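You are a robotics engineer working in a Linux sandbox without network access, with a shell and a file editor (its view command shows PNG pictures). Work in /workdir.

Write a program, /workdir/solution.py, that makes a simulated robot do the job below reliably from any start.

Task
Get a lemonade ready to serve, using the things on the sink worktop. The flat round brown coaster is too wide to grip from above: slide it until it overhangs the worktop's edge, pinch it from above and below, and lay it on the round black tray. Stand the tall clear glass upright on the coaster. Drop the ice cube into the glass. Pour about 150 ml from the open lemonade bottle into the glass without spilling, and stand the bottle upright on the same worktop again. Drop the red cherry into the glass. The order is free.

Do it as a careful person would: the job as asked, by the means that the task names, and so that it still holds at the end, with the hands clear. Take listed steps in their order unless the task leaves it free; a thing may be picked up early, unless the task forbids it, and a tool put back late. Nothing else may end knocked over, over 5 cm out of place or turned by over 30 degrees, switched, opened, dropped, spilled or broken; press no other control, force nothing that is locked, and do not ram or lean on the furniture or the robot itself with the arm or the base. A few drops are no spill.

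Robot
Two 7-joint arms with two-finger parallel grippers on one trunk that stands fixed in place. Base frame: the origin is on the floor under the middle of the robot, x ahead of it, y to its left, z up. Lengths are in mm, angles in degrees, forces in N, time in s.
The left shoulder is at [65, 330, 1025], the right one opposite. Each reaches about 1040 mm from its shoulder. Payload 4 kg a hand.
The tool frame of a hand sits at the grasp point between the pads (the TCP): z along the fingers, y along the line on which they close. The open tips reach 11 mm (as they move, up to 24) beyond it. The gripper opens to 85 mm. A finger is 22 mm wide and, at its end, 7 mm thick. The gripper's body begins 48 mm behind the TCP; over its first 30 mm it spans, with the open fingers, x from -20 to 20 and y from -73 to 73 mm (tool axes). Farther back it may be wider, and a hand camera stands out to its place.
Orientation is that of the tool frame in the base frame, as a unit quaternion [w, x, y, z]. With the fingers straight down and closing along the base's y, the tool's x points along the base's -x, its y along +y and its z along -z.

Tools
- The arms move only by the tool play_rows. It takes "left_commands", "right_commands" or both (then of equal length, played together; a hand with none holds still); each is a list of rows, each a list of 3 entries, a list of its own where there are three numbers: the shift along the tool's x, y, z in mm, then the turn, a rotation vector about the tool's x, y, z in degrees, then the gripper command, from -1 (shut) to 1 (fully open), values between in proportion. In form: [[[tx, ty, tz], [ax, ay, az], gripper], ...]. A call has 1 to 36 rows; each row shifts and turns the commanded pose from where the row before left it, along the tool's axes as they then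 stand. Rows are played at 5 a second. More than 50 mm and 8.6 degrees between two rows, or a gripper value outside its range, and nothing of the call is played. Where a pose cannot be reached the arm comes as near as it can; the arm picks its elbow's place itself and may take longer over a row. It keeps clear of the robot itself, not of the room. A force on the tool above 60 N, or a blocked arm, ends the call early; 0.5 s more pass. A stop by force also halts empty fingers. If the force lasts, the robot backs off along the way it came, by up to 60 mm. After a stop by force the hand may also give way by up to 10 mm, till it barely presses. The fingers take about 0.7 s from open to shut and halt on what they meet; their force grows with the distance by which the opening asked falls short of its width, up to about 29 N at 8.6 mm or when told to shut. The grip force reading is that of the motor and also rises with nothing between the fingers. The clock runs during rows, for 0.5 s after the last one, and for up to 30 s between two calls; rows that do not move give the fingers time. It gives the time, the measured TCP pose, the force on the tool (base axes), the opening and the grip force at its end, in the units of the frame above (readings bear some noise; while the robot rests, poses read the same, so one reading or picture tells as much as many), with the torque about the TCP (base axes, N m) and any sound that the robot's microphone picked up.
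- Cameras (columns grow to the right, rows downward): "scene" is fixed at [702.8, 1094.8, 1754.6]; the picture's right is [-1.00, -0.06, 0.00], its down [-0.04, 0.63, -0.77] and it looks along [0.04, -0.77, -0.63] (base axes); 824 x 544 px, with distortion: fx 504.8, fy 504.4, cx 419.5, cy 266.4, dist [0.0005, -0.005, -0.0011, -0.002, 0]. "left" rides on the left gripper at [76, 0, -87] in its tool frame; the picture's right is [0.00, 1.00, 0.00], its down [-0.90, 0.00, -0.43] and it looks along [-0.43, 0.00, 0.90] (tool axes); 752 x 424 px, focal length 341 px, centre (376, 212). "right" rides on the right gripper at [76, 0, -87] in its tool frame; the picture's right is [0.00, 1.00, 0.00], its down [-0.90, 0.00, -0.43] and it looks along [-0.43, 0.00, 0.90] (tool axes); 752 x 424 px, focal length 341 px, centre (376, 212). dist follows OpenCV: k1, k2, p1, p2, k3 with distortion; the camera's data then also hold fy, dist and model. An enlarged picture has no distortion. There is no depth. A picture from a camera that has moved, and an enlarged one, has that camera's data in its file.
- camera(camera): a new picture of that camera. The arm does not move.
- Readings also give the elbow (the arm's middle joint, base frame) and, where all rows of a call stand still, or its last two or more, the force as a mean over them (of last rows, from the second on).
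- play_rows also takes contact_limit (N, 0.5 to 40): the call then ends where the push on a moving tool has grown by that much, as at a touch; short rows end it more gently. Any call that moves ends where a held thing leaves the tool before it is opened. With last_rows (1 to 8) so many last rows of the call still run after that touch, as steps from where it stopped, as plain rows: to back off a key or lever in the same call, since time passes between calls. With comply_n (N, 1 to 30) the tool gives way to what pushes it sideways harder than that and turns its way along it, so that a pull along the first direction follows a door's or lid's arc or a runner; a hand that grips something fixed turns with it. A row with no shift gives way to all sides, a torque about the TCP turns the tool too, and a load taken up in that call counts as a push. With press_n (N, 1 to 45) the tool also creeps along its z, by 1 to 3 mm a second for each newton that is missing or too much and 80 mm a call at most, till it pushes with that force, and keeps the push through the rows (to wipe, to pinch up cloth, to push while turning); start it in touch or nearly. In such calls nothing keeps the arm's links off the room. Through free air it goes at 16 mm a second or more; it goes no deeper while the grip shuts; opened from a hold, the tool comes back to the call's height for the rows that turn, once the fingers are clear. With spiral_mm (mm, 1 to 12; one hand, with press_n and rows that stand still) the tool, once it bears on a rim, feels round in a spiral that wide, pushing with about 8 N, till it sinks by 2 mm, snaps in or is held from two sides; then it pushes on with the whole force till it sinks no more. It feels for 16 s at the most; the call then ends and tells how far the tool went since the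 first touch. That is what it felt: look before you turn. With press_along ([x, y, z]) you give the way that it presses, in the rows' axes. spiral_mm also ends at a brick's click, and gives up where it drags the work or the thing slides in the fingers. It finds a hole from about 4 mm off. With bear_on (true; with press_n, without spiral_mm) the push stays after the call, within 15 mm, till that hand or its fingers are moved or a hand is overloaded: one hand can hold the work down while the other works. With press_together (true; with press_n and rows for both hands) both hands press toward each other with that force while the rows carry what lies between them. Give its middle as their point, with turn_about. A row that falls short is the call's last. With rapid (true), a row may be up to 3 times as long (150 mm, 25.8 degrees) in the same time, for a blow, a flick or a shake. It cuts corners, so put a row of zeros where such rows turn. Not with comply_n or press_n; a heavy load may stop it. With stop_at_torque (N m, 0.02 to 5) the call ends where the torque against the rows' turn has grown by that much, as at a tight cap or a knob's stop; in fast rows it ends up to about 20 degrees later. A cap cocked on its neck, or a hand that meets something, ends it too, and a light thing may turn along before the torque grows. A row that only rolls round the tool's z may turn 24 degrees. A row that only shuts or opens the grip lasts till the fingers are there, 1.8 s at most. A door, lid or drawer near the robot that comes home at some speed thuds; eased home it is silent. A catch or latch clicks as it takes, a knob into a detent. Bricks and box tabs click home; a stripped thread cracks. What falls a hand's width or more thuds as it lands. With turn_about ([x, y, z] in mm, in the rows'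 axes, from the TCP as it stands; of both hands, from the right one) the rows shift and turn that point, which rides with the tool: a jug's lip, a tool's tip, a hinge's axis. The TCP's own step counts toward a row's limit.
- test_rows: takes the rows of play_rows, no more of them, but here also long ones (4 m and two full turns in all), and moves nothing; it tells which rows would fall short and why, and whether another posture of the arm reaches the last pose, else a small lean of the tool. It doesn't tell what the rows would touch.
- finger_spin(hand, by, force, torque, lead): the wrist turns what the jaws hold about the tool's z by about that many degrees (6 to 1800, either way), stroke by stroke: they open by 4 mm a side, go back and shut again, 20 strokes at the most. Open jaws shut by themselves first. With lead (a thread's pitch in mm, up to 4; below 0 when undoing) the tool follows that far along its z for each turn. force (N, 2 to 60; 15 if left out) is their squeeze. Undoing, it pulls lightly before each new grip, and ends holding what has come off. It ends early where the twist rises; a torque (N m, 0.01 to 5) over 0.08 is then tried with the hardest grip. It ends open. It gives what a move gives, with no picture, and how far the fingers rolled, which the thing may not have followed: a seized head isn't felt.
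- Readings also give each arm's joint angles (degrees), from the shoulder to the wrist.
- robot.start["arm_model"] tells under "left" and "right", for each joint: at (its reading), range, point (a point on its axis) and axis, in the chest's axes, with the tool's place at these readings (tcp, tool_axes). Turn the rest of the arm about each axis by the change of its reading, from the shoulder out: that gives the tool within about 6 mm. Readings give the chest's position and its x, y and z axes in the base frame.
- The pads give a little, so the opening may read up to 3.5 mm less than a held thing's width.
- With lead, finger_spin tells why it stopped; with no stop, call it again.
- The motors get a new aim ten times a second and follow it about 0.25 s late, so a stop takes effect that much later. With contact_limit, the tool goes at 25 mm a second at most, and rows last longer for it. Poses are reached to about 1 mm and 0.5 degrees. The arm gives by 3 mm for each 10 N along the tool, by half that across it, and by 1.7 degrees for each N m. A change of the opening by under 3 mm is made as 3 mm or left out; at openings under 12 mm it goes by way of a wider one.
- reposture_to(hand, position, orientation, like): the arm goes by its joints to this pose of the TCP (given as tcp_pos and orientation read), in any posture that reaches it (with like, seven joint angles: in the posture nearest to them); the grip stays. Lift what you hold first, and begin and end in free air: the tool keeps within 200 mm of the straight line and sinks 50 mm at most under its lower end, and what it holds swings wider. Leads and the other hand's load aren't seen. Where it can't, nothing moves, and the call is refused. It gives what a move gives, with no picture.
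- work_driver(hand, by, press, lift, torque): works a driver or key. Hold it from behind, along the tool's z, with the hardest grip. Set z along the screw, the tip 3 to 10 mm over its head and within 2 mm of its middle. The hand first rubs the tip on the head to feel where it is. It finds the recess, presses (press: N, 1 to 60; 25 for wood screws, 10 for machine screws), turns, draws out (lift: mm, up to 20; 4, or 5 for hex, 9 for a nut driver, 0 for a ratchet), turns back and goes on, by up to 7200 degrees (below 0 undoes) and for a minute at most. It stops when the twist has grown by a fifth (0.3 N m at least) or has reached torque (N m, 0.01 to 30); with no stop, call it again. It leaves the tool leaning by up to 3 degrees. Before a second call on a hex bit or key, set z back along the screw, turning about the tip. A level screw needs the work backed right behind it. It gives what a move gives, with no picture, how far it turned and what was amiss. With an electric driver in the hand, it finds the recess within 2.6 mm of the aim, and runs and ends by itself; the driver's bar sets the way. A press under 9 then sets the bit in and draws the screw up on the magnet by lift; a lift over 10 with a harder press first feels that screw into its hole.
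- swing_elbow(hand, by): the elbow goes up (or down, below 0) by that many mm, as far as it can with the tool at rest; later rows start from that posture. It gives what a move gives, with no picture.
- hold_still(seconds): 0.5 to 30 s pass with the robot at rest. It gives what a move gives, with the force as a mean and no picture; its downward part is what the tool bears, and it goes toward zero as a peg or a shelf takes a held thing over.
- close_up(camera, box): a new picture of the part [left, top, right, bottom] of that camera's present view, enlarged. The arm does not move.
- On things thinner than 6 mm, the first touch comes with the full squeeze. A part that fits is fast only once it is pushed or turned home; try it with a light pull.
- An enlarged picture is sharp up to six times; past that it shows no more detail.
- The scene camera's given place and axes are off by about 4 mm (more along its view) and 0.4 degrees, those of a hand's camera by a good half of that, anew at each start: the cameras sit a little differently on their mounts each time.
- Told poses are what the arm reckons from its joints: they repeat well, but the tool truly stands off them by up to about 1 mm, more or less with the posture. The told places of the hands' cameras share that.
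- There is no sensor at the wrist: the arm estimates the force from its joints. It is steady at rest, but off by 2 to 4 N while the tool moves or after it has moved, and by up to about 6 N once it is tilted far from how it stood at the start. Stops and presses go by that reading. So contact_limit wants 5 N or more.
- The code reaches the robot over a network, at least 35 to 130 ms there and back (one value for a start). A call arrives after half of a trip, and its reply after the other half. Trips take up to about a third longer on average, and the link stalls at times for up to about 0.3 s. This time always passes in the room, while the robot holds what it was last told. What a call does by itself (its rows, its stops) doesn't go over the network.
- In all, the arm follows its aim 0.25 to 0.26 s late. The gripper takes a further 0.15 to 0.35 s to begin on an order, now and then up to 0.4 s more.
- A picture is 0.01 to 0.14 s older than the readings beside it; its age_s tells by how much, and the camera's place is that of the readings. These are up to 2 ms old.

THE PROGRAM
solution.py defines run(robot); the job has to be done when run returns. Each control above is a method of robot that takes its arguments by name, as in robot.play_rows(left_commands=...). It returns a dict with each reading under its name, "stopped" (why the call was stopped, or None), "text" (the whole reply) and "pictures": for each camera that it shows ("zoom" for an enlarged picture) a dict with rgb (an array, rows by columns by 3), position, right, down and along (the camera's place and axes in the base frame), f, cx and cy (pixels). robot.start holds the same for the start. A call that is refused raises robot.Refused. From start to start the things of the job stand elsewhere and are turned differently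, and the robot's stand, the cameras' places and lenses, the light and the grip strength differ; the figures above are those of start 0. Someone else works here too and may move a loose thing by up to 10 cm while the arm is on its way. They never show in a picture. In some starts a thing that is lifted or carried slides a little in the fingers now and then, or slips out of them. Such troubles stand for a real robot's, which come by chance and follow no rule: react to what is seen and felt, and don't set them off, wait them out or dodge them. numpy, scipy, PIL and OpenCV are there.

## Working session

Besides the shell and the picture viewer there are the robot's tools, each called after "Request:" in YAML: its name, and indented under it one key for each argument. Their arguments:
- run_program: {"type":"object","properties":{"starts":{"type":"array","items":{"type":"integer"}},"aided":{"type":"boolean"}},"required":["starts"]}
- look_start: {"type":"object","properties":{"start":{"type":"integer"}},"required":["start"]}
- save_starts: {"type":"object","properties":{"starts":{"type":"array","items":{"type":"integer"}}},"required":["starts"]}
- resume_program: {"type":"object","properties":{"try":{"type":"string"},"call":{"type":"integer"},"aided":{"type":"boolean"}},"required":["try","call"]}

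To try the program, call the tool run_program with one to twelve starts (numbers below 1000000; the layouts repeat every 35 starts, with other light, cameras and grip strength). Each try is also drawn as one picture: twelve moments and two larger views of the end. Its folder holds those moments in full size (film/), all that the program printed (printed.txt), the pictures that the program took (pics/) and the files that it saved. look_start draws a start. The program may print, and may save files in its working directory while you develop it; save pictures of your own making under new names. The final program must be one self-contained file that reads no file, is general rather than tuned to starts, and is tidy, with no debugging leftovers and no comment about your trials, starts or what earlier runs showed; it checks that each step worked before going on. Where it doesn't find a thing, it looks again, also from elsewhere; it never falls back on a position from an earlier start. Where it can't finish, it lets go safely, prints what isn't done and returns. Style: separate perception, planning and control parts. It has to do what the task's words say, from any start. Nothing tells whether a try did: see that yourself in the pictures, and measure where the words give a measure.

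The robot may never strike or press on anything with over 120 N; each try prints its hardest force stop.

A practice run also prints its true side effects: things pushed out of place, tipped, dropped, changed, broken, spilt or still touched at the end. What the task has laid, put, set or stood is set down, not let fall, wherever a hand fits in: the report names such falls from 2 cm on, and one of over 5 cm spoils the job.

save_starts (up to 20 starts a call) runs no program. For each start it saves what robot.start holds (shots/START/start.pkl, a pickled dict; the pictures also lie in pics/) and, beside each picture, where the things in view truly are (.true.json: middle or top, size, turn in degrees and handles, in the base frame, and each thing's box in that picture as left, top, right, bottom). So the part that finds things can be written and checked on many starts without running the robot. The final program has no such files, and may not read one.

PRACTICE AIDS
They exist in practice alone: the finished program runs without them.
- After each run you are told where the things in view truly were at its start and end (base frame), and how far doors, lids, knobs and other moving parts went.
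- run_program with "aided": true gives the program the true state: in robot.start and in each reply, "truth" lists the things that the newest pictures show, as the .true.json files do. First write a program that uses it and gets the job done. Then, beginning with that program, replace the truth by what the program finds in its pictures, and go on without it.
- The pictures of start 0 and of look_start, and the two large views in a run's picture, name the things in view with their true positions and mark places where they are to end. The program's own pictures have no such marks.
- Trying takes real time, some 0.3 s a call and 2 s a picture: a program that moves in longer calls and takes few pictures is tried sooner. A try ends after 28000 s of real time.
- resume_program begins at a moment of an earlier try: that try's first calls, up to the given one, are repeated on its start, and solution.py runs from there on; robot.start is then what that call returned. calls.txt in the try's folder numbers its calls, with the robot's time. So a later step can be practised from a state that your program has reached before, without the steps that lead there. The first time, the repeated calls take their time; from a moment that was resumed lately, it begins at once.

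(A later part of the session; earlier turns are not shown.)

```bash
cd /workdir && cat src/20_picture.py src/22_patterns.py
```

```text
# ======================================================================
# Perception
# ======================================================================

class Camera:
    """Where a camera stands and how it maps the room."""

    def __init__(self, data):
        self.position = np.array(data["position"], float)
        self.axes = np.array([data["right"], data["down"], data["along"]], float)
        self.focal = np.float32([data["f"], data.get("fy", data["f"])])
        self.centre = np.float32([data["cx"], data["cy"]])
        self.dist = np.float32(data.get("dist", np.zeros(5)))
        self.size = np.array(data["rgb"].shape[1::-1])

    def project(self, points):
        offsets = (np.asarray(points) - self.position).astype(np.float32)
        seen = (offsets.reshape(-1, 3) @ self.axes.T.astype(np.float32)).reshape(offsets.shape)
        depth = np.maximum(seen[..., 2], 1.0)
        x, y = seen[..., 0] / depth, seen[..., 1] / depth
        if self.dist.any():
            k1, k2, p1, p2, k3 = self.dist
            r = np.minimum(x * x + y * y, 2.0)
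            bulge = 1 + r * (k1 + r * (k2 + r * k3))
            x, y = (x * bulge + 2 * p1 * x * y + p2 * (r + 2 * x * x),
                    y * bulge + 2 * p2 * x * y + p1 * (r + 2 * y * y))
        (fx, fy), (cx, cy) = self.focal, self.centre
        return np.stack([x * fx + cx, y * fy + cy], -1)

    def pixel_size(self, points):
        """Millimetres per pixel at points."""
        return np.maximum((points - self.position) @ self.axes[2], 1.0) / self.focal[0]

    def in_frame(self, pose):
        """The same view, with the camera's place given in another frame."""
        other = copy.copy(self)
        other.position, other.axes = pose.local(self.position), self.axes @ pose.R
        return other

    def box_around(self, points):
        """The part of the picture, in its own proportions, that holds these points."""
        pixels = np.clip(self.project(points), 0, self.size)
        share = np.clip((np.ptp(pixels, axis=0) / self.size).max(), 1 / 6, 1.0)
        corner = np.clip((pixels.min(0) + pixels.max(0) - share * self.size) / 2, 0, (1 - share) * self.size)
        return [int(value) for value in (*corner, *(corner + share * self.size))]


class Picture(Camera):
    """A picture and the maps that are derived from it."""

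    def __init__(self, data, hidden=()):
        """hidden: the corners of bodies that are known to block the view."""
        super().__init__(data)
        self.logs = np.log(cv2.GaussianBlur(data["rgb"].astype(np.float32), (0, 0), 0.7) + 25.0)
        self.free = self.masked(np.ones(self.logs.shape[:2], np.float32), hidden)
        gx, gy = (cv2.Scharr(self.logs, cv2.CV_32F, *order) / 32 for order in ((1, 0), (0, 1)))
        squares = np.dstack([(gx * gx - gy * gy).mean(2), (2 * gx * gy).mean(2), (gx * gx + gy * gy).mean(2)])
        self.gradients = squares * cv2.erode(self.free, np.ones((5, 5)))[..., None]
        energy = cv2.GaussianBlur(self.gradients[..., 2], (0, 0), min(self.focal[0] / 200, 8.0))
        self.grain = max(4 * float(np.median(energy[self.free > 0])), 2e-5)
        hues = self.logs[..., :2] - self.logs[..., 1:]
        hues -= np.median(hues[self.free > 0], 0)
        self.tints = np.dstack([hues, np.abs(hues).sum(2), np.log1p(energy / self.grain)])
        self.edge_maps = {}

    def masked(self, mask, bodies):
        for body in bodies:
            ahead = body[(body - self.position) @ self.axes[2] > 10]
            if len(ahead) > 2:
                outline = cv2.convexHull(np.clip(self.project(ahead), -30000, 30000).astype(np.int32))
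                cv2.fillConvexPoly(mask, outline, 0.0)
        return mask

    def without(self, bodies, beyond=None):
        """The same picture without the parts that show these bodies, or that lie beyond an area."""
        other = copy.copy(self)
        other.free = self.masked(self.free.copy(), bodies)
        if beyond is not None:
            other.free *= 1 - self.masked(np.ones_like(self.free), [beyond])
        return other

    @staticmethod
    def sample(image, pixels):
        """The values of a map at these pixels; zero outside of it."""
        flat = pixels.reshape(-1, 2)
        padded = np.zeros((-(-len(flat) // 1024) * 1024, 2), np.float32)
        padded[:len(flat)] = flat
        values = cv2.remap(image, padded.reshape(-1, 1024, 2), None, cv2.INTER_LINEAR)
        return values.reshape(len(padded), -1)[:len(flat)].reshape(pixels.shape[:-1] + image.shape[2:])

    def shows(self, points):
        return self.sample(self.free, self.project(points))

    def tint(self, points, weights):
        """A weighted sum of redness, yellowness, saturation and texture at the points, and whether they are in view."""
        pixels = self.project(points)
        return self.sample(self.tints, pixels) @ np.float32(weights), self.sample(self.free, pixels)

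    def edges(self, width):
        """Per pixel: the doubled direction of a line within this many pixels, as long as it stands out (0 to 1)."""
        width = 2 ** int(np.clip(round(math.log2(width)), 0, 3))
        if width not in self.edge_maps:
            near = cv2.GaussianBlur(self.gradients, (0, 0), 0.9 * width)
            around = cv2.GaussianBlur(near[..., 2], (0, 0), 3.0 * width)
            usual = 0.7 * near[..., 2] + 0.6 * around + self.grain / math.sqrt(width)
            self.edge_maps[width] = near[..., :2] / usual[..., None]
        return self.edge_maps[width]

    def support(self, points, tangents, tolerance):
        """How well a line in the picture runs along each tangent, within so many mm of its point."""
        pixels = self.project(points)
        along = self.project(points + tangents) - pixels
        a, b = along[..., 0], along[..., 1]
        found = self.sample(self.edges(tolerance / np.median(self.pixel_size(points.reshape(-1, 3)[::7]))), pixels)
        return (found[..., 0] * (b * b - a * a) - found[..., 1] * 2 * a * b) / (a * a + b * b + 1e-12)


def arc(radius, height, count, spread=180.0):
    """Points and tangents of a level circle, so many degrees to either side of the x axis."""
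    outward = np.array([heading(spread * ((2 * k + 1) / count - 1)) for k in range(count)])
    return np.stack([outward * radius + UP * height, np.cross(UP, outward)], 1)


def flanks(profile, count):
    """Points and tangents of both sides of a round body with this profile of radii and heights."""
    lines = []
    for (r0, z0), (r1, z1) in zip(profile, profile[1:]):
        for side, share in itertools.product((1, -1), (np.arange(count) + 0.5) / count):
            step = np.array([0.0, side * (r1 - r0), z1 - z0])
            lines.append([np.array([0.0, side * r0, z0]) + share * step, unit(step)])
    return np.array(lines)


def rings(count, *sizes, spread=180.0):
    return np.vstack([arc(radius, height, count, spread)[:, 0] for radius, height in sizes])


def weighted_mean(values, weights):
    return (values * weights).sum(-1) / (weights.sum(-1) + 1e-3)


@dataclass
class Pattern:
    """How a thing looks. Points are given from the middle of its foot, with x toward the camera."""
    lines: np.ndarray             # points and tangents of its edges
    tint: tuple = None            # weights of the tints by which it stands out, scaled to give about 1
    inside: np.ndarray = None     # points that have this colour
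    outside: np.ndarray = None    # points beside it, which have not
    faces: np.ndarray = None      # for a thing that is not round: the normal of the face that shows each edge

    def match(self, picture, places, tolerance):
        """Per place: how well the picture agrees with the pattern (up to 1), and how much of it is in view."""
        toward = unit((picture.position - places) * [1, 1, 0] + 1e-6)
        axes = np.stack([toward, np.cross(UP, toward), np.broadcast_to(UP, toward.shape)], 1)
        if self.faces is not None:
            axes = np.eye(3)
        points = places[:, None] + self.lines[:, 0] @ axes
        facing = 1.0 if self.faces is None else (picture.position - places) @ self.faces.T > 0
        seen = picture.shows(points) * facing
        score = weighted_mean(picture.support(points, self.lines[:, 1] @ axes, tolerance), seen)
        if self.tint:
            within = weighted_mean(*picture.tint(places[:, None] + self.inside @ axes, self.tint))
            beside, shown = picture.tint(places[:, None] + self.outside @ axes, self.tint)
            usual = weighted_mean(beside, shown)
            contrast = within - usual - weighted_mean(np.abs(beside - usual[:, None]), shown)
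            score = np.sqrt(np.maximum(score, 0) * np.maximum(np.tanh(contrast), 0)) * (shown.mean(1) > 0.3)
        return score, seen.sum(1) / (seen * 0 + facing).sum(1)

    def score(self, pictures, places, tolerance):
        """The agreement of all pictures that show each place."""
        total, weight = np.zeros((2, len(places)))
        probes = self.lines[::len(self.lines) // 4, 0]
        for picture in pictures:
            in_view = np.flatnonzero(picture.shows(places[:, None] + probes).any(1))
            for part in np.split(in_view, range(2000, len(in_view), 2000)) if len(in_view) else ():
                score, seen = self.match(picture, places[part], tolerance)
                total[part] += score * seen ** 2
                weight[part] += seen ** 2
        return total / (weight + 0.2)


def cube_pattern(yaw):
    """The outline of the ice cube, and the lines that its refraction shows at half its height."""
    half, lines, faces = ICE_SIDE / 2 - 0.3, [], []
    for quarter in range(0, 360, 90):
        out, along = heading(yaw + quarter), heading(yaw + quarter + 90)
        for height, count, face in ((ICE_HEIGHT - 1, 2, UP), (ICE_HEIGHT / 2 + 0.5, 5, UP), (1.0, 3, out)):
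            lines += [[half * out + (16 * (k + 0.5) / count - 8) * along + UP * height, along] for k in range(count)]
            faces += [face] * count
    return Pattern(np.array(lines), (0, 0, 0, 1.2), rings(8, (7, 12), (14, 12)), rings(16, (36, 12)), np.array(faces))


ICE_YAWS = np.arange(0.0, 90.0, 7.5)
PATTERNS = {  # for each thing, one pattern for each way in which it may be turned
    "tray": [Pattern(np.vstack([arc(172, 20.5, 44), arc(158.5, 6, 20)]))],
    "coaster": [Pattern(arc(COASTER_RADIUS, 5, 32), (2.5, 2.5, 0, 0), rings(8, (20, 6), (43, 6)), rings(16, (62, 0)))],
    "glass": [Pattern(np.vstack([arc(31, 149.3, 40), arc(30, 3, 4, 60), flanks([(29.5, 15), (30.5, 140)], 7)]))],
    "bottle": [Pattern(np.vstack([arc(32, 60.5, 12, 75), arc(33, 123, 12, 75), arc(15.5, 217, 12, 100),
                                  flanks([(32, 62), (30, 95), (33, 123), (31, 150), (12, 208)], 3)]), (0, 2.5, 0, 0),
                       rings(8, (32, 63), (33, 120), (15.5, 217), spread=70),
                       np.vstack([rings(6, (32, 50), (15, 205), spread=60), flanks([(42, 70), (42, 125)], 4)[:, 0]]))],
    "ice": [cube_pattern(yaw) for yaw in ICE_YAWS],
    "cherry": [Pattern(arc(CHERRY_RADIUS, CHERRY_RADIUS, 12), (2.5, 0, 0, 0), rings(6, (3, 10), (7, 10)),
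                       rings(12, (18, 10)))],
    "cap": [Pattern(np.vstack([arc(16, 16, 12), flanks([(16, 2), (16, 14)], 2)]), (0, 2, 0, 0),
                    rings(6, (6, 16), (13, 14)), rings(12, (32, 8)))],
}


@dataclass
class Sighting:
    score: float
    place: np.ndarray
    variant: int = 0


def grid(centre, reach, step):
    """Points of a level square around a centre, in rows and columns."""
    offsets = np.arange(-round(reach / step), round(reach / step) + 1) * step
    x, y = np.meshgrid(offsets, offsets, indexing="ij")
    return centre + np.stack([x, y, np.zeros_like(x)], -1)


def best_of(patterns, pictures, places, tolerance):
    scores = np.array([pattern.score(pictures, places, tolerance) for pattern in patterns])
    variant, index = np.unravel_index(scores.argmax(), scores.shape)
    return Sighting(float(scores.max()), places[index], int(variant))


def sharpen(patterns, pictures, place, reach, tolerance):
    """The best fit near a place, to a fraction of a millimetre."""
    rough = best_of(patterns, pictures, grid(place, reach, reach / 3).reshape(-1, 3), max(tolerance, reach / 3))
    if reach > 2.5:
        return sharpen(patterns, pictures, rough.place, reach / 3, tolerance)
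    return rough


def candidates(patterns, pictures, places, step, allowed=True, count=5):
    """The likeliest places in a grid."""
    flat, allowed = places.reshape(-1, 3), np.broadcast_to(allowed, places.shape[:2])
    scores = np.full(allowed.shape, -1.0)
    scores[allowed] = np.max([p.score(pictures, flat[allowed.ravel()], 0.7 * step) for p in patterns[::4]], 0)
    peaks = np.flatnonzero((scores == ndimage.maximum_filter(scores, 5)) & allowed)
    return flat[peaks[np.argsort(-scores.ravel()[peaks])[:count]]]
```

```bash
cd /workdir && cat src/24_find.py src/26_pour_sight.py
```

```text
SEEN = {"tray": 0.4, "coaster": 0.55, "glass": 0.48, "bottle": 0.43, "ice": 0.38, "cherry": 0.5, "cap": 0.45}
STAYS = 1.4         # how much more a sighting counts at the place where the thing was before
MOVED_BY = 130.0    # how far from its last place a thing is looked for at first


def find_eye(picture):
    """Where a hand's camera truly sits, from the open finger pads in a picture given in the tool frame."""
    rear, front = -26.7, 7.1
    edges = (((11, 43.8, rear), (11, 43.8, front), 8), ((11, 49, rear), (11, 49, front), 6),
             ((-10.6, 42.4, rear), (-10.6, 42.4, front), 8), ((11, 43, front), (11, 48, front), 4),
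             ((-10.6, 43, rear), (-10.6, 45.4, rear), 2), ((11, 45, rear), (11, 48, rear), 3))
    lines = np.array([[a + (b - a) * (k + 0.5) / count, unit(b - a)] for *ends, count in edges for side in (1, -1)
                      for a, b in [np.array(ends) * [1, side, 1]] for k in range(count)])
    eye = EYE
    for step, tolerance in ((2.0, 1.0), (0.7, 0.5), (0.25, 0.25)):
        eyes = eye + step * corners(*[range(-4, 5)] * 3)
        scores = picture.support(lines[:, 0] + (picture.position - eyes)[:, None], lines[:, 1], tolerance).mean(1)
        eye = eyes[scores.argmax()]
    return eye if scores.max() > 0.65 else EYE


def sightings(world, name, pictures, centre, reach):
    """Places on the worktop, within reach of a centre, at which a thing seems to be."""
    if name == "ice":
        known, worktop = world.bodies(but=("tray", "ice")), world.worktop.surface(8)
        pictures = [picture.without(known, worktop) for picture in pictures]
    places = world.set_down(name, grid(centre, reach, 6.0))
    rough = candidates(PATTERNS[name], pictures, places, 6.0, world.worktop.margin(places) > -10)
    return [sharpen(PATTERNS[name], pictures, place, 6.0, 1.5) for place in rough]


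def noted(world, name, sighting):
    if name == "ice":
        world = replace(world, ice_yaw=ICE_YAWS[sighting.variant])
    return (world.with_move if name in world.places else world.with_place)(name, sighting.place)


def find_near(world, name, pictures):
    """The sighting of a thing near its last place, or None."""
    last = world.places[name]
    found = [replace(s, score=s.score * (STAYS if apart(s.place, last) < 15 else 1.0))
             for s in sightings(world, name, pictures, last, MOVED_BY)]
    return max((s for s in found if s.score >= SEEN[name]), key=lambda s: s.score, default=None)


def notice_moves(world, pictures, but):
    """The room, with the large things that are plainly seen elsewhere than before at their new places."""
    for name in ("tray", "glass", "bottle"):
        if name in world.places and name not in but and pictures[0].shows(world.places[name] + UP * 20):
            found = find_near(world, name, pictures)
            if found and found.score > SEEN[name] + 0.1 and apart(found.place, world.places[name]) > 25:
                world = noted(world, name, found)
    return world


def find_things(world, names, pictures):
    """The room, with those of these things that are seen anywhere on the worktop."""
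    for name in names:
        world = world.with_place(name, None)
        found = max(sightings(world, name, pictures, world.worktop.at(300, 0), 700.0), key=lambda s: s.score)
        if found.score >= SEEN[name]:
            world = noted(world, name, found)
    return world


def line_scores(pictures, origin, normals, offsets, span, tolerance):
    """Support for level lines, one for each normal and each offset from the origin."""
    scores = []
    for normal in normals:
        along = np.cross(UP, normal)
        points = origin + offsets[:, None, None] * normal + span[:, None] * along
        seen = np.array([picture.shows(points) for picture in pictures])
        found = np.array([picture.support(points, along, tolerance) for picture in pictures])
        scores.append((found * seen).sum((0, 2)) / (seen.sum((0, 2)) + len(span) / 4))
    return np.array(scores)


def nearest_line(scores, offsets):
    """The offset of the first clear line, going outward."""
    peaks = (scores == ndimage.maximum_filter1d(scores, 7)) & (scores >= 0.6 * scores.max())
    return float(offsets[peaks.argmax()])


def find_worktop(pictures, tray):
    """The edges of the worktop on which the tray lies."""
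    along, offsets = np.linspace(-450, 450, 60), np.arange(TRAY_RADIUS + 10, 450, 3.0)
    azimuths = azimuth_of(tray) + np.arange(-70, 70, 1.0)
    front, back = (line_scores(pictures, tray, [sign * heading(a) for a in azimuths], offsets, along, 4.0)
                   for sign in (-1, 1))
    azimuths = azimuths[(front.max(1) + back.max(1) / 2).argmax()] + np.arange(-2, 2, 0.2)
    offsets = np.arange(TRAY_RADIUS + 10, 450, 1.0)
    front = line_scores(pictures, tray, [-heading(a) for a in azimuths], offsets, along, 1.0)
    azimuth = azimuths[front.max(1).argmax()]
    origin = tray - heading(azimuth) * nearest_line(front[front.max(1).argmax()], offsets)
    offsets = np.arange(TRAY_RADIUS + 60, 800, 2.0)
    ends = line_scores(pictures, origin + heading(azimuth) * 280, [heading(azimuth - 90), heading(azimuth + 90)],
                       offsets, np.linspace(-240, 240, 40), 2.0)
    right, left = (nearest_line(scores, offsets) if scores.max() > 0.25 else offsets[-1] for scores in ends)
    return Worktop(origin, azimuth, -right, left)


def find_tray(pictures, centre, reach, step):
    rough = candidates(PATTERNS["tray"], pictures, grid(centre, reach, step), step, count=3)
    return max((sharpen(PATTERNS["tray"], pictures, place, step, 1.5) for place in rough), key=lambda s: s.score)


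def find_room(pictures):
    """The worktop and the tray on it, or None."""
    rough = find_tray(pictures, np.array([600.0, 0.0, WORKTOP_HEIGHT]), 800.0, 10.0)
    heights = [find_tray(pictures, rough.place + UP * rise, 30.0, 6.0) for rise in range(-24, 25, 8)]
    tray = max(heights, key=lambda s: s.score - abs(s.place[2] - WORKTOP_HEIGHT) / 100)
    return World(find_worktop(pictures, tray.place), {"tray": tray.place}) if tray.score > SEEN["tray"] / 2 else None


def unexplored(world):
    """The room, as if anything up to a bottle's height stood all over the worktop."""
    return replace(world, clutter=[(world.worktop.at(320, left), 340, 240) for left in range(-600, 601, 200)])


def find_clutter(world, pictures):
    """Tall things that are no part of the job: columns that are coloured from every side."""
    places = grid(world.worktop.at(300, 0), 700, 10.0)
    places = places[world.worktop.margin(places) > 0]
    columns = places[:, None] + UP * np.arange(15, 200, 15.0)[:, None]
    world = replace(world, clutter=[])
    while len(world.clutter) < 6:
        views = [picture.without(world.bodies(but=("tray", "glass", "ice"))) for picture in pictures]
        saturation, seen = np.array([view.tint(columns, (0, 0, 1, 0)) for view in views]).swapaxes(0, 1)
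        votes = ((saturation > 0.4) * seen).sum(0)
        solid = np.where(votes > 0.7 * seen.sum(0) + 1.5, votes, 0.0)
        strength = solid.sum(1) * ((solid > 0).sum(1) >= 3)
        part = (strength > 0) & (np.linalg.norm(places - places[strength.argmax()], axis=1) < 55)
        if part.sum() < 4:
            break
        world.clutter.append((np.average(places[part], 0, strength[part]), 60.0, 280.0))
    return world


def find_all(pictures):
    """The worktop and what is seen on it, or None. The ice comes last: it is the hardest to tell from the rest."""
    world = find_room(pictures)
    if world is None:
        return None
    world = find_clutter(find_things(world, ("bottle", "coaster", "cherry", "cap", "glass"), pictures), pictures)
    return find_things(world, ("ice",), pictures)


def novelty(before, after, glass):
    """How much the glass's floor differs between two pictures from the same place, against their grain."""
    patch = grid(glass + UP * (GLASS_FLOOR + 12), 24, 0.6)
    inside = (np.linalg.norm((patch - glass)[..., :2], axis=-1) < 22) & (before.shows(patch) * after.shows(patch) > 0.5)

    def detail(picture, points):
        logs = picture.sample(picture.logs, picture.project(points))
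        return logs - cv2.GaussianBlur(logs, (0, 0), 8)

    if inside.mean() < 0.2:
        return 0.0
    new = detail(after, patch)
    change = np.min([cv2.GaussianBlur(((new - detail(before, patch + shift)) ** 2).mean(2), (0, 0), 2)
                     for shift in grid(np.zeros(3), 1.5, 0.5).reshape(-1, 3)], 0)[inside]
    return float(np.sqrt(np.percentile(change, 97) / np.percentile(change, 25)))


def inner_radius(height):
    return np.interp(height, (GLASS_FLOOR, GLASS_HEIGHT), GLASS_BORE)


def volume_up_to(height):
    """What the glass holds up to this height over its foot, in ml."""
    low, high = GLASS_BORE[0], inner_radius(height)
    return math.pi * (height - GLASS_FLOOR) * (low * low + low * high + high * high) / 3000


class Gauge:
    """Reads the level in the glass from the pictures of a camera that stands still."""

    def __init__(self, empty, glass):
        self.frame = Pose(glass, np.eye(3))
        self.empty, self.level = empty.in_frame(self.frame), GLASS_FLOOR

    def scores(self, picture, heights):
        """For each height: how much like a new surface it looks, by its outline and by the foam on it."""
        now, empty = picture.in_frame(self.frame), self.empty
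        facing, near = turn(UP, azimuth_of(now.position)).T, arc(1.0, 0.0, 14, 55)
        outward, tangents = (np.vstack([near, -near]) @ facing).swapaxes(0, 1)

        def around(share):
            return (share * inner_radius(heights))[:, None, None] * outward + heights[:, None, None] * UP

        def brighter(share):
            after, before = (view.sample(view.logs[..., 2], view.project(around(share))) for view in (now, empty))
            return (after - before).mean(1)

        outline = now.support(around(0.98), tangents, 1.0) - np.maximum(0.0, empty.support(around(0.98), tangents, 1.0))
        return outline.mean(1), np.tanh(brighter(0.75) + brighter(0.35) - 2 * brighter(1.25))

    def read(self, picture):
        """The level over the glass's foot, which cannot have sunk much; None if no surface is seen."""
        heights = np.arange(max(GLASS_FLOOR + 2, self.level - 8), GLASS_HEIGHT - 8, 0.5)
        outline, foam = self.scores(picture, heights)
        scores = outline + 0.5 * foam
        if scores.max() < 0.35:
            return None
        self.level = float(heights[scores.argmax()])
        return self.level


NECK = Pattern(np.vstack([arc(15.5, 217, 20), arc(MOUTH_RADIUS - 1, BOTTLE_HEIGHT, 12),
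                          flanks([(28, 162), (13, 205)], 5)]),
               (0, 4.0, 0, 0), rings(12, (14.5, 217)), rings(12, (21, 217), (8, 200)))


def find_neck(picture, pose, hold, sideways):
    """How far the held bottle's neck is off its place: along the bottle, and up to so far along the fingers."""
    bottle = picture.in_frame(Pose(pose.place(hold.foot), pose.R @ hold.upright.T))
    shifts = np.array([along * UP + across * heading(hold.azimuth) for along in np.arange(-36.0, 37.0)
                       for across in np.arange(-sideways, sideways + 1.0)])
    return best_of([NECK], [bottle], shifts, 1.5)
```

```bash
cd /workdir && cat src/30_arm.py src/32_judge.py src/36_planner.py
```

```text
# ======================================================================
# Planning
# ======================================================================

SIDES = ("right", "left")
OTHER = {"left": "right", "right": "left"}


class Arm:
    """Kinematics of one arm, for many postures at once (angles in degrees)."""

    def __init__(self, model, chest, chest_axes):
        axes = np.array(chest_axes, float)
        self.rest = np.array(model["at"])
        self.low, self.high = np.array(model["range"]).T
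        self.points = np.array(chest) + np.array(model["point"]) @ axes
        self.axes = unit(np.array(model["axis"]) @ axes)
        self.tcp = np.array(chest) + np.array(model["tcp"]) @ axes
        self.tool = (np.array(model["tool_axes"]) @ axes).T
        self.skews = np.array([np.cross(np.eye(3), a) for a in self.axes])
        self.shoulder = vec(self.points[0], self.points[1][2])

    def forward(self, q):
        """TCP, tool axes, and a point on and the direction of each joint's axis."""
        angles = np.radians(q - self.rest)[..., None, None]
        R = np.eye(3) + np.sin(angles) * self.skews + (1 - np.cos(angles)) * (self.skews @ self.skews)
        for k in range(1, 7):
            R[:, k] = R[:, k - 1] @ R[:, k]
        spans = np.diff(np.vstack([self.points, self.tcp]), axis=0)
        ends = self.points[0] + np.cumsum((R @ spans[..., None])[..., 0], 1)
        points = np.concatenate([np.tile(self.points[0], (len(q), 1, 1)), ends[:, :-1]], 1)
        return ends[:, -1], R[:, -1] @ self.tool, points, (R @ self.axes[..., None])[..., 0]

    def links(self, q):
        """Points along the arm, from its base to the TCP."""
        tcp, _, joints, _ = self.forward(q)
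        knots = [joints[:, 0] - UP * 150, joints[:, 1], joints[:, 3], joints[:, 5], tcp]
        shares = np.linspace(0, 1, 7)[:, None, None]
        return np.concatenate([a + shares * (b - a) for a, b in zip(knots, knots[1:])]).transpose(1, 0, 2)

    def solve(self, q, poses, rounds, raise_elbow=False):
        """Postures near q that reach the poses, and what they miss in mm."""
        p, R, lever = np.array([pose.p for pose in poses]), np.array([pose.R for pose in poses]), 250.0
        for step in range(rounds + 1):
            at, axes_now, points, axes = self.forward(q)
            rest = R @ axes_now.transpose(0, 2, 1)
            sine = (rest - rest.transpose(0, 2, 1))[:, [2, 0, 1], [1, 2, 0]] / 2 + 1e-9
            angle = np.arctan2(np.linalg.norm(sine, axis=1), (np.trace(rest, axis1=1, axis2=2) - 1) / 2)
            error = np.hstack([p - at, lever * angle[:, None] * unit(sine)])
            miss = np.linalg.norm(error, axis=1)
            if step == rounds:
                return q, miss
            J = np.concatenate([np.cross(axes, at[:, None] - points), lever * axes], 2)
            inverse = J @ np.linalg.inv(J.transpose(0, 2, 1) @ J + 100.0 * np.eye(6))
            wish = np.zeros_like(q)
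            if raise_elbow and step < rounds - 2:
                wish[:, :3] = np.cross(axes[:, :3], points[:, 3:4] - points[:, :3])[..., 2] / 1500
                wish[:, 2] -= 0.05 * np.radians(q[:, 2])
                wish += 0.01 * (np.maximum(self.low + 25 - q, 0) - np.maximum(q - self.high + 25, 0))
            error -= np.einsum("njk,nj->nk", J, wish)
            change = np.degrees(wish + np.einsum("njk,nk->nj", inverse, error))
            change /= np.maximum(1.0, np.abs(change).max(1, keepdims=True) / 25.0)
            q = np.clip(q + change, self.low, self.high)

    def postures_for(self, poses):
        """Elbow-up postures for the poses: all with the wrist bent down, then all with it bent up."""
        poses = poses * 2
        R = np.array([pose.R for pose in poses])
        wrist = np.array([pose.backed(WRIST_LENGTH).p for pose in poses]) - self.shoulder
        q = np.tile([0.0, 25.0, 0.0, 95.0, 0.0, 50.0, 0.0], (len(poses), 1))
        q[:, 0] = np.degrees(np.arctan2(wrist[:, 1], wrist[:, 0])) * np.sign(self.axes[0][2])
        q[len(poses) // 2:, 5] *= -1
        _, axes_now, _, axes = self.forward(q)
        rest = axes_now.transpose(0, 2, 1) @ R
        roll = np.arctan2(rest[:, 1, 0] - rest[:, 0, 1], rest[:, 0, 0] + rest[:, 1, 1])
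        q[:, 6] = np.degrees(roll) * np.sign(np.einsum("nk,nk->n", axes[:, 6], axes_now[:, :, 2]))
        return self.solve(np.clip(q, self.low, self.high), poses, 25, raise_elbow=True)[0]

    def elbow_height(self, q):
        return self.forward(q)[2][:, 3, 2] - self.shoulder[2]

    def slack(self, q):
        """Degrees left to the nearest joint limit."""
        return np.minimum(q - self.low, self.high - q).min(-1)


@dataclass
class Leg:
    """Poses that a hand passes in straight lines, and what it must keep clear on the way."""
    poses: list
    cost: float = 0.0
    opening: float = OPEN
    ignore: tuple = ()       # things that the hand or its load is meant to touch
    carries: Hold = None
    takes: Hold = None       # what the hand holds after this leg
    looks: int = 2           # how many of the first poses are for looking at the thing to be taken
    tilt: object = None


@dataclass
class Plan:
    """Legs for one hand, one after the other, with the joint angles at their poses."""
    side: str
    poses: tuple = ()
    postures: tuple = ()
    hold: Hold = None
    legs: tuple = ()
    cost: float = 0.0

    def way_along(self, leg):
        return list(self.poses[-1:] or leg.poses[:1]) + leg.poses


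class Judge:
    """Tells which legs an arm can follow without touching anything, and ranks them."""

    MARGIN, LINK_RADIUS = 6.0, 55.0

    def __init__(self, arms, world, bystanders):
        """bystanders: for each arm, the postures in which it stands while the other one moves."""
        self.arms, self.world = arms, world
        self.bystander = {side: cKDTree(arms[OTHER[side]].links(np.array(bystanders[OTHER[side]])).reshape(-1, 3))
                          for side in SIDES}

    def gap_to_other_arm(self, side, points):
        return self.bystander[side].query(points, distance_upper_bound=250.0)[0] - self.LINK_RADIUS - 25.0

    def hand_gap(self, side, poses, leg):
        """The least room that hand and load have between these poses; below zero the way is blocked."""
        shape, ignore = hand_points(leg.opening), leg.ignore
        keep = np.where(np.arange(len(shape)) < PAD_POINTS, -1.0, 4.0)
        if leg.carries:
            shape, ignore = np.vstack([shape, leg.carries.points]), ignore + (leg.carries.name,)
            keep = np.r_[keep, np.full(len(leg.carries.points), -8.0)]
        passed = sweep(poses, 20.0, 5.0)
        points = np.array([pose.p for pose in passed])[:, None] + shape @ np.array([pose.R.T for pose in passed])
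        if (self.world.gap_to_room(points) < keep).any():
            return -1.0
        gap = self.world.gap_to_things(points, ignore).min() - self.MARGIN
        if gap < 0:
            return gap
        column = gap_to_cylinder(points, self.arms[side].shoulder, 65.0, 70.0)
        return min(gap, column.min(), self.gap_to_other_arm(side, points[::3, ::3]).min())

    def clearance(self, pose, opening):
        """The room that an empty hand has in this pose."""
        points = pose.place(hand_points(opening))
        return min(self.world.gap_to_room(points).min(), self.world.gap_to_things(points).min())

    def arm_gap(self, side, q):
        """The room that elbow and forearm have in these postures."""
        forearm = self.arms[side].links(q)[:, 13:21]
        lowest = forearm - UP * self.LINK_RADIUS / 2
        gap = np.minimum(self.world.gap_to_things(lowest), self.world.gap_to_room(lowest))
        return np.minimum(gap, self.gap_to_other_arm(side, forearm)).min(1) - self.LINK_RADIUS

    def follow(self, side, ways, q):
        """Tracks ways of equal length from the postures q; gives the postures and a cost for each way."""
        arm, postures = self.arms[side], []
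        reached = np.ones(len(ways), bool)
        slack, bend, gap = np.full((3, len(ways)), 99.0)
        for k in range(1, len(ways[0])):
            ends = [way[k - 1:k + 1] for way in ways]
            count = 1 + int(max(max(distance / 70, angle / 14) for distance, angle in (a.gap(b) for a, b in ends)))
            steps = [a.toward(b, np.arange(1, count + 1) / count) for a, b in ends]
            for i in range(count):
                last = i == count - 1
                q, miss = arm.solve(q, [way[i] for way in steps], 7 if last else 4)
                reached &= miss < (2.0 if last else 8.0)
                slack, bend = np.minimum(slack, arm.slack(q)), np.minimum(bend, q[:, 3])
                gap = np.minimum(gap, self.arm_gap(side, q))
            postures.append(q)
        cost = (np.maximum(0, 15 - slack) / 6 + np.maximum(0, 35 - bend) / 10 + np.maximum(0, 25 - gap) / 15
                + np.maximum(0, np.abs(q[:, [2, 4]]) - [60, 120]).sum(1) / 40
                + np.maximum(0, 150 - arm.elbow_height(q)) / 100)
        return np.stack(postures, 1), np.where(reached & (gap > 0), cost, np.inf)

    def appended(self, side, offers):
        """For offers of (plan, leg, cost): the plans with the leg added, where it can be followed."""
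        if offers[0][0].poses:
            q = np.array([plan.postures[-1] for plan, _, _ in offers])
        else:
            q = self.arms[side].postures_for([leg.poses[0] for _, leg, _ in offers])
            offers = offers * (len(q) // len(offers))
        longest = max(len(leg.poses) for _, leg, _ in offers)
        ways = [plan.way_along(leg) + leg.poses[-1:] * (longest - len(leg.poses)) for plan, leg, _ in offers]
        postures, costs = self.follow(side, ways, q)
        return [Plan(side, plan.poses + tuple(leg.poses), plan.postures + tuple(angles[:len(leg.poses)]),
                     leg.takes or plan.hold, plan.legs + (leg,), cost + more)
                for (plan, leg, cost), angles, more in zip(offers, postures, costs) if np.isfinite(more)]

    def extend(self, plans, stage, wanted):
        """The plans, each with a leg of this stage added; the likeliest are judged first, till there are enough."""
        offers = sorted(((plan, leg) for plan in plans for leg in stage(plan)), key=lambda o: o[0].cost + o[1].cost)
        found, batch = [], []
        for index, (plan, leg) in enumerate(offers, 1):
            cost = plan.cost + leg.cost
            gap = self.hand_gap(plan.side, plan.way_along(leg), leg)
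            if gap >= 0:
                batch.append((plan, leg, cost + max(0.0, 20 - gap) / 12))
            if batch and (len(batch) == 8 + 2 * wanted or index == len(offers)):
                found, batch = sorted(found + self.appended(plan.side, batch), key=lambda p: p.cost), []
                if len(found) >= wanted and found[0].cost < cost + 1.0:
                    break
        return found[:2 * wanted]

    def search(self, start, *stages):
        """Plans that lead from the start through one leg of each stage; best first."""
        for wanted in (3, 24):
            plans, exhausted = [start], True
            for stage in stages:
                plans = self.extend(plans, stage, wanted)
                exhausted &= len(plans) < wanted
            if plans or exhausted:
                break
        return plans

    def swing_is_clear(self, side, start, goal):
        """Whether the hand stays clear while the joints turn evenly from one posture to another."""
        p, R, _, _ = self.arms[side].forward(start + np.linspace(0, 1, 20)[:, None] * (goal - start))
        points = p[:, None] + hand_points(OPEN) @ R.transpose(0, 2, 1)
        return min(self.world.gap_to_room(points).min(), self.world.gap_to_things(points).min()) > 20


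class Planner:
    """Chooses the hand and the poses for a step. Each method gives its plans best first."""

    def __init__(self, arms, world, bystanders):
        self.arms, self.world, self.bystanders = arms, world, bystanders
        self.moves, self.judge = Moves(arms, world), Judge(arms, world, bystanders)

    def supposing(self, name, place):
        return Planner(self.arms, self.world.with_place(name, place), self.bystanders)

    def by_either_hand(self, *stages, sides=SIDES):
        return sorted((plan for side in sides for plan in self.judge.search(Plan(side), *stages)),
                      key=lambda plan: plan.cost)

    def onward(self, state, *stages):
        """Plans that go on from where a hand is now."""
        return self.judge.search(state, *stages)

    # ---- the steps ----

    def push(self):
        """Draw the coaster to a place on the edge at which it can be pinched."""
        plans, moves = [], self.moves
        for slant in sorted(range(-60, 61, 12), key=abs):
            pushes = self.by_either_hand(moves.forks(slant), moves.draws, moves.leaves)
            if pushes:
                spot = pushes[0].legs[1].poses[-1].place(pushes[0].hold.foot)
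                pinches = self.supposing("coaster", spot).pinch()
                plans += [replace(push, cost=push.cost + pinches[0].cost) for push in pushes if pinches]
            if plans and min(plan.cost for plan in plans) < 8.5 + abs(slant) / 12:
                break
        return sorted(plans, key=lambda plan: plan.cost)

    def pinch(self):
        return self.by_either_hand(self.moves.pinches, self.moves.lays, self.moves.lowerings)

    def shift(self, name, goal, short=0.0):
        return self.by_either_hand(self.moves.side_grasps(name), self.moves.carries(goal, short), self.moves.releases)

    def drop(self, name):
        return self.by_either_hand(self.moves.top_grasps(name), self.moves.drops)

    def pour(self):
        return self.by_either_hand(self.moves.side_grasps("bottle"), self.moves.pour_starts, self.moves.pours)

    def make_room(self, plan_step):
        """Plans that stand the glass or the bottle aside, if that frees the way for a step."""
        for name in ("glass", "bottle"):
            if name not in self.world.places or self.world.rests_on(name, "tray", TRAY_RADIUS):
                continue
            if plan_step(self.supposing(name, None)):
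                for place in self.moves.free_places(name, self.world.places[name])[:12]:
                    plans = self.shift(name, place)
                    if plans and plan_step(self.supposing(name, place)):
                        return plans
        return []

    # ---- getting there ----

    def escape(self, state, opening):
        """The short way out for a hand that stands too close to something; none if it stands free."""
        now = state.poses[-1]
        if self.judge.clearance(now, opening) > Judge.MARGIN + 4:
            return []
        ways = [[now, now.backed(back), now.backed(back).moved(UP * rise)]
                for back, rise in ((0, 110), (40, 90), (90, 60), (90, 0))]
        _, costs = self.judge.follow(state.side, ways, np.tile(state.postures[-1], (len(ways), 1)))
        room = [np.mean([min(self.judge.clearance(pose, opening), 20.0) for pose in sweep(way, 15.0, 5.0)])
                for way in ways]
        return ways[np.argmax(room - np.minimum(costs, 100.0))][1:]

    def fits(self, plan, arrivals):
        """Of the ways that arrive at the plan's first pose, those that leave the arm able to go on with it."""
        if not arrivals:
            return []
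        postures = np.array([plan.postures[0]] + [way.postures[-1] for way in arrivals])
        _, costs = self.judge.follow(plan.side, [plan.poses[:1] + plan.poses] * len(postures), postures)
        return [way for way, cost in zip(arrivals, costs[1:]) if cost < costs[0] + 0.8]

    def direct_way(self, state, plan):
        """Poses that lead to the plan's first pose without a change of posture, or None."""
        ways = self.fits(plan, self.onward(state, self.moves.transits(plan.poses[0])))
        return ways[0].poses[1:] if ways and ways[0].cost < 3.0 else None

    def way_with_swing(self, state, plan):
        """A way up into free air, and one that leads from there, in a new posture, down to the plan."""
        ups = self.onward(state, self.moves.heights(state.poses[-1]))
        downs = self.judge.search(Plan(plan.side), self.moves.heights(plan.poses[0]),
                                  self.moves.transits(plan.poses[0]))
        pairs = sorted(itertools.product(ups, self.fits(plan, downs)), key=lambda pair: pair[0].cost + pair[1].cost)
        return next(((up, down) for up, down in pairs
                     if self.judge.swing_is_clear(plan.side, up.postures[-1], down.postures[0])), None)
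```

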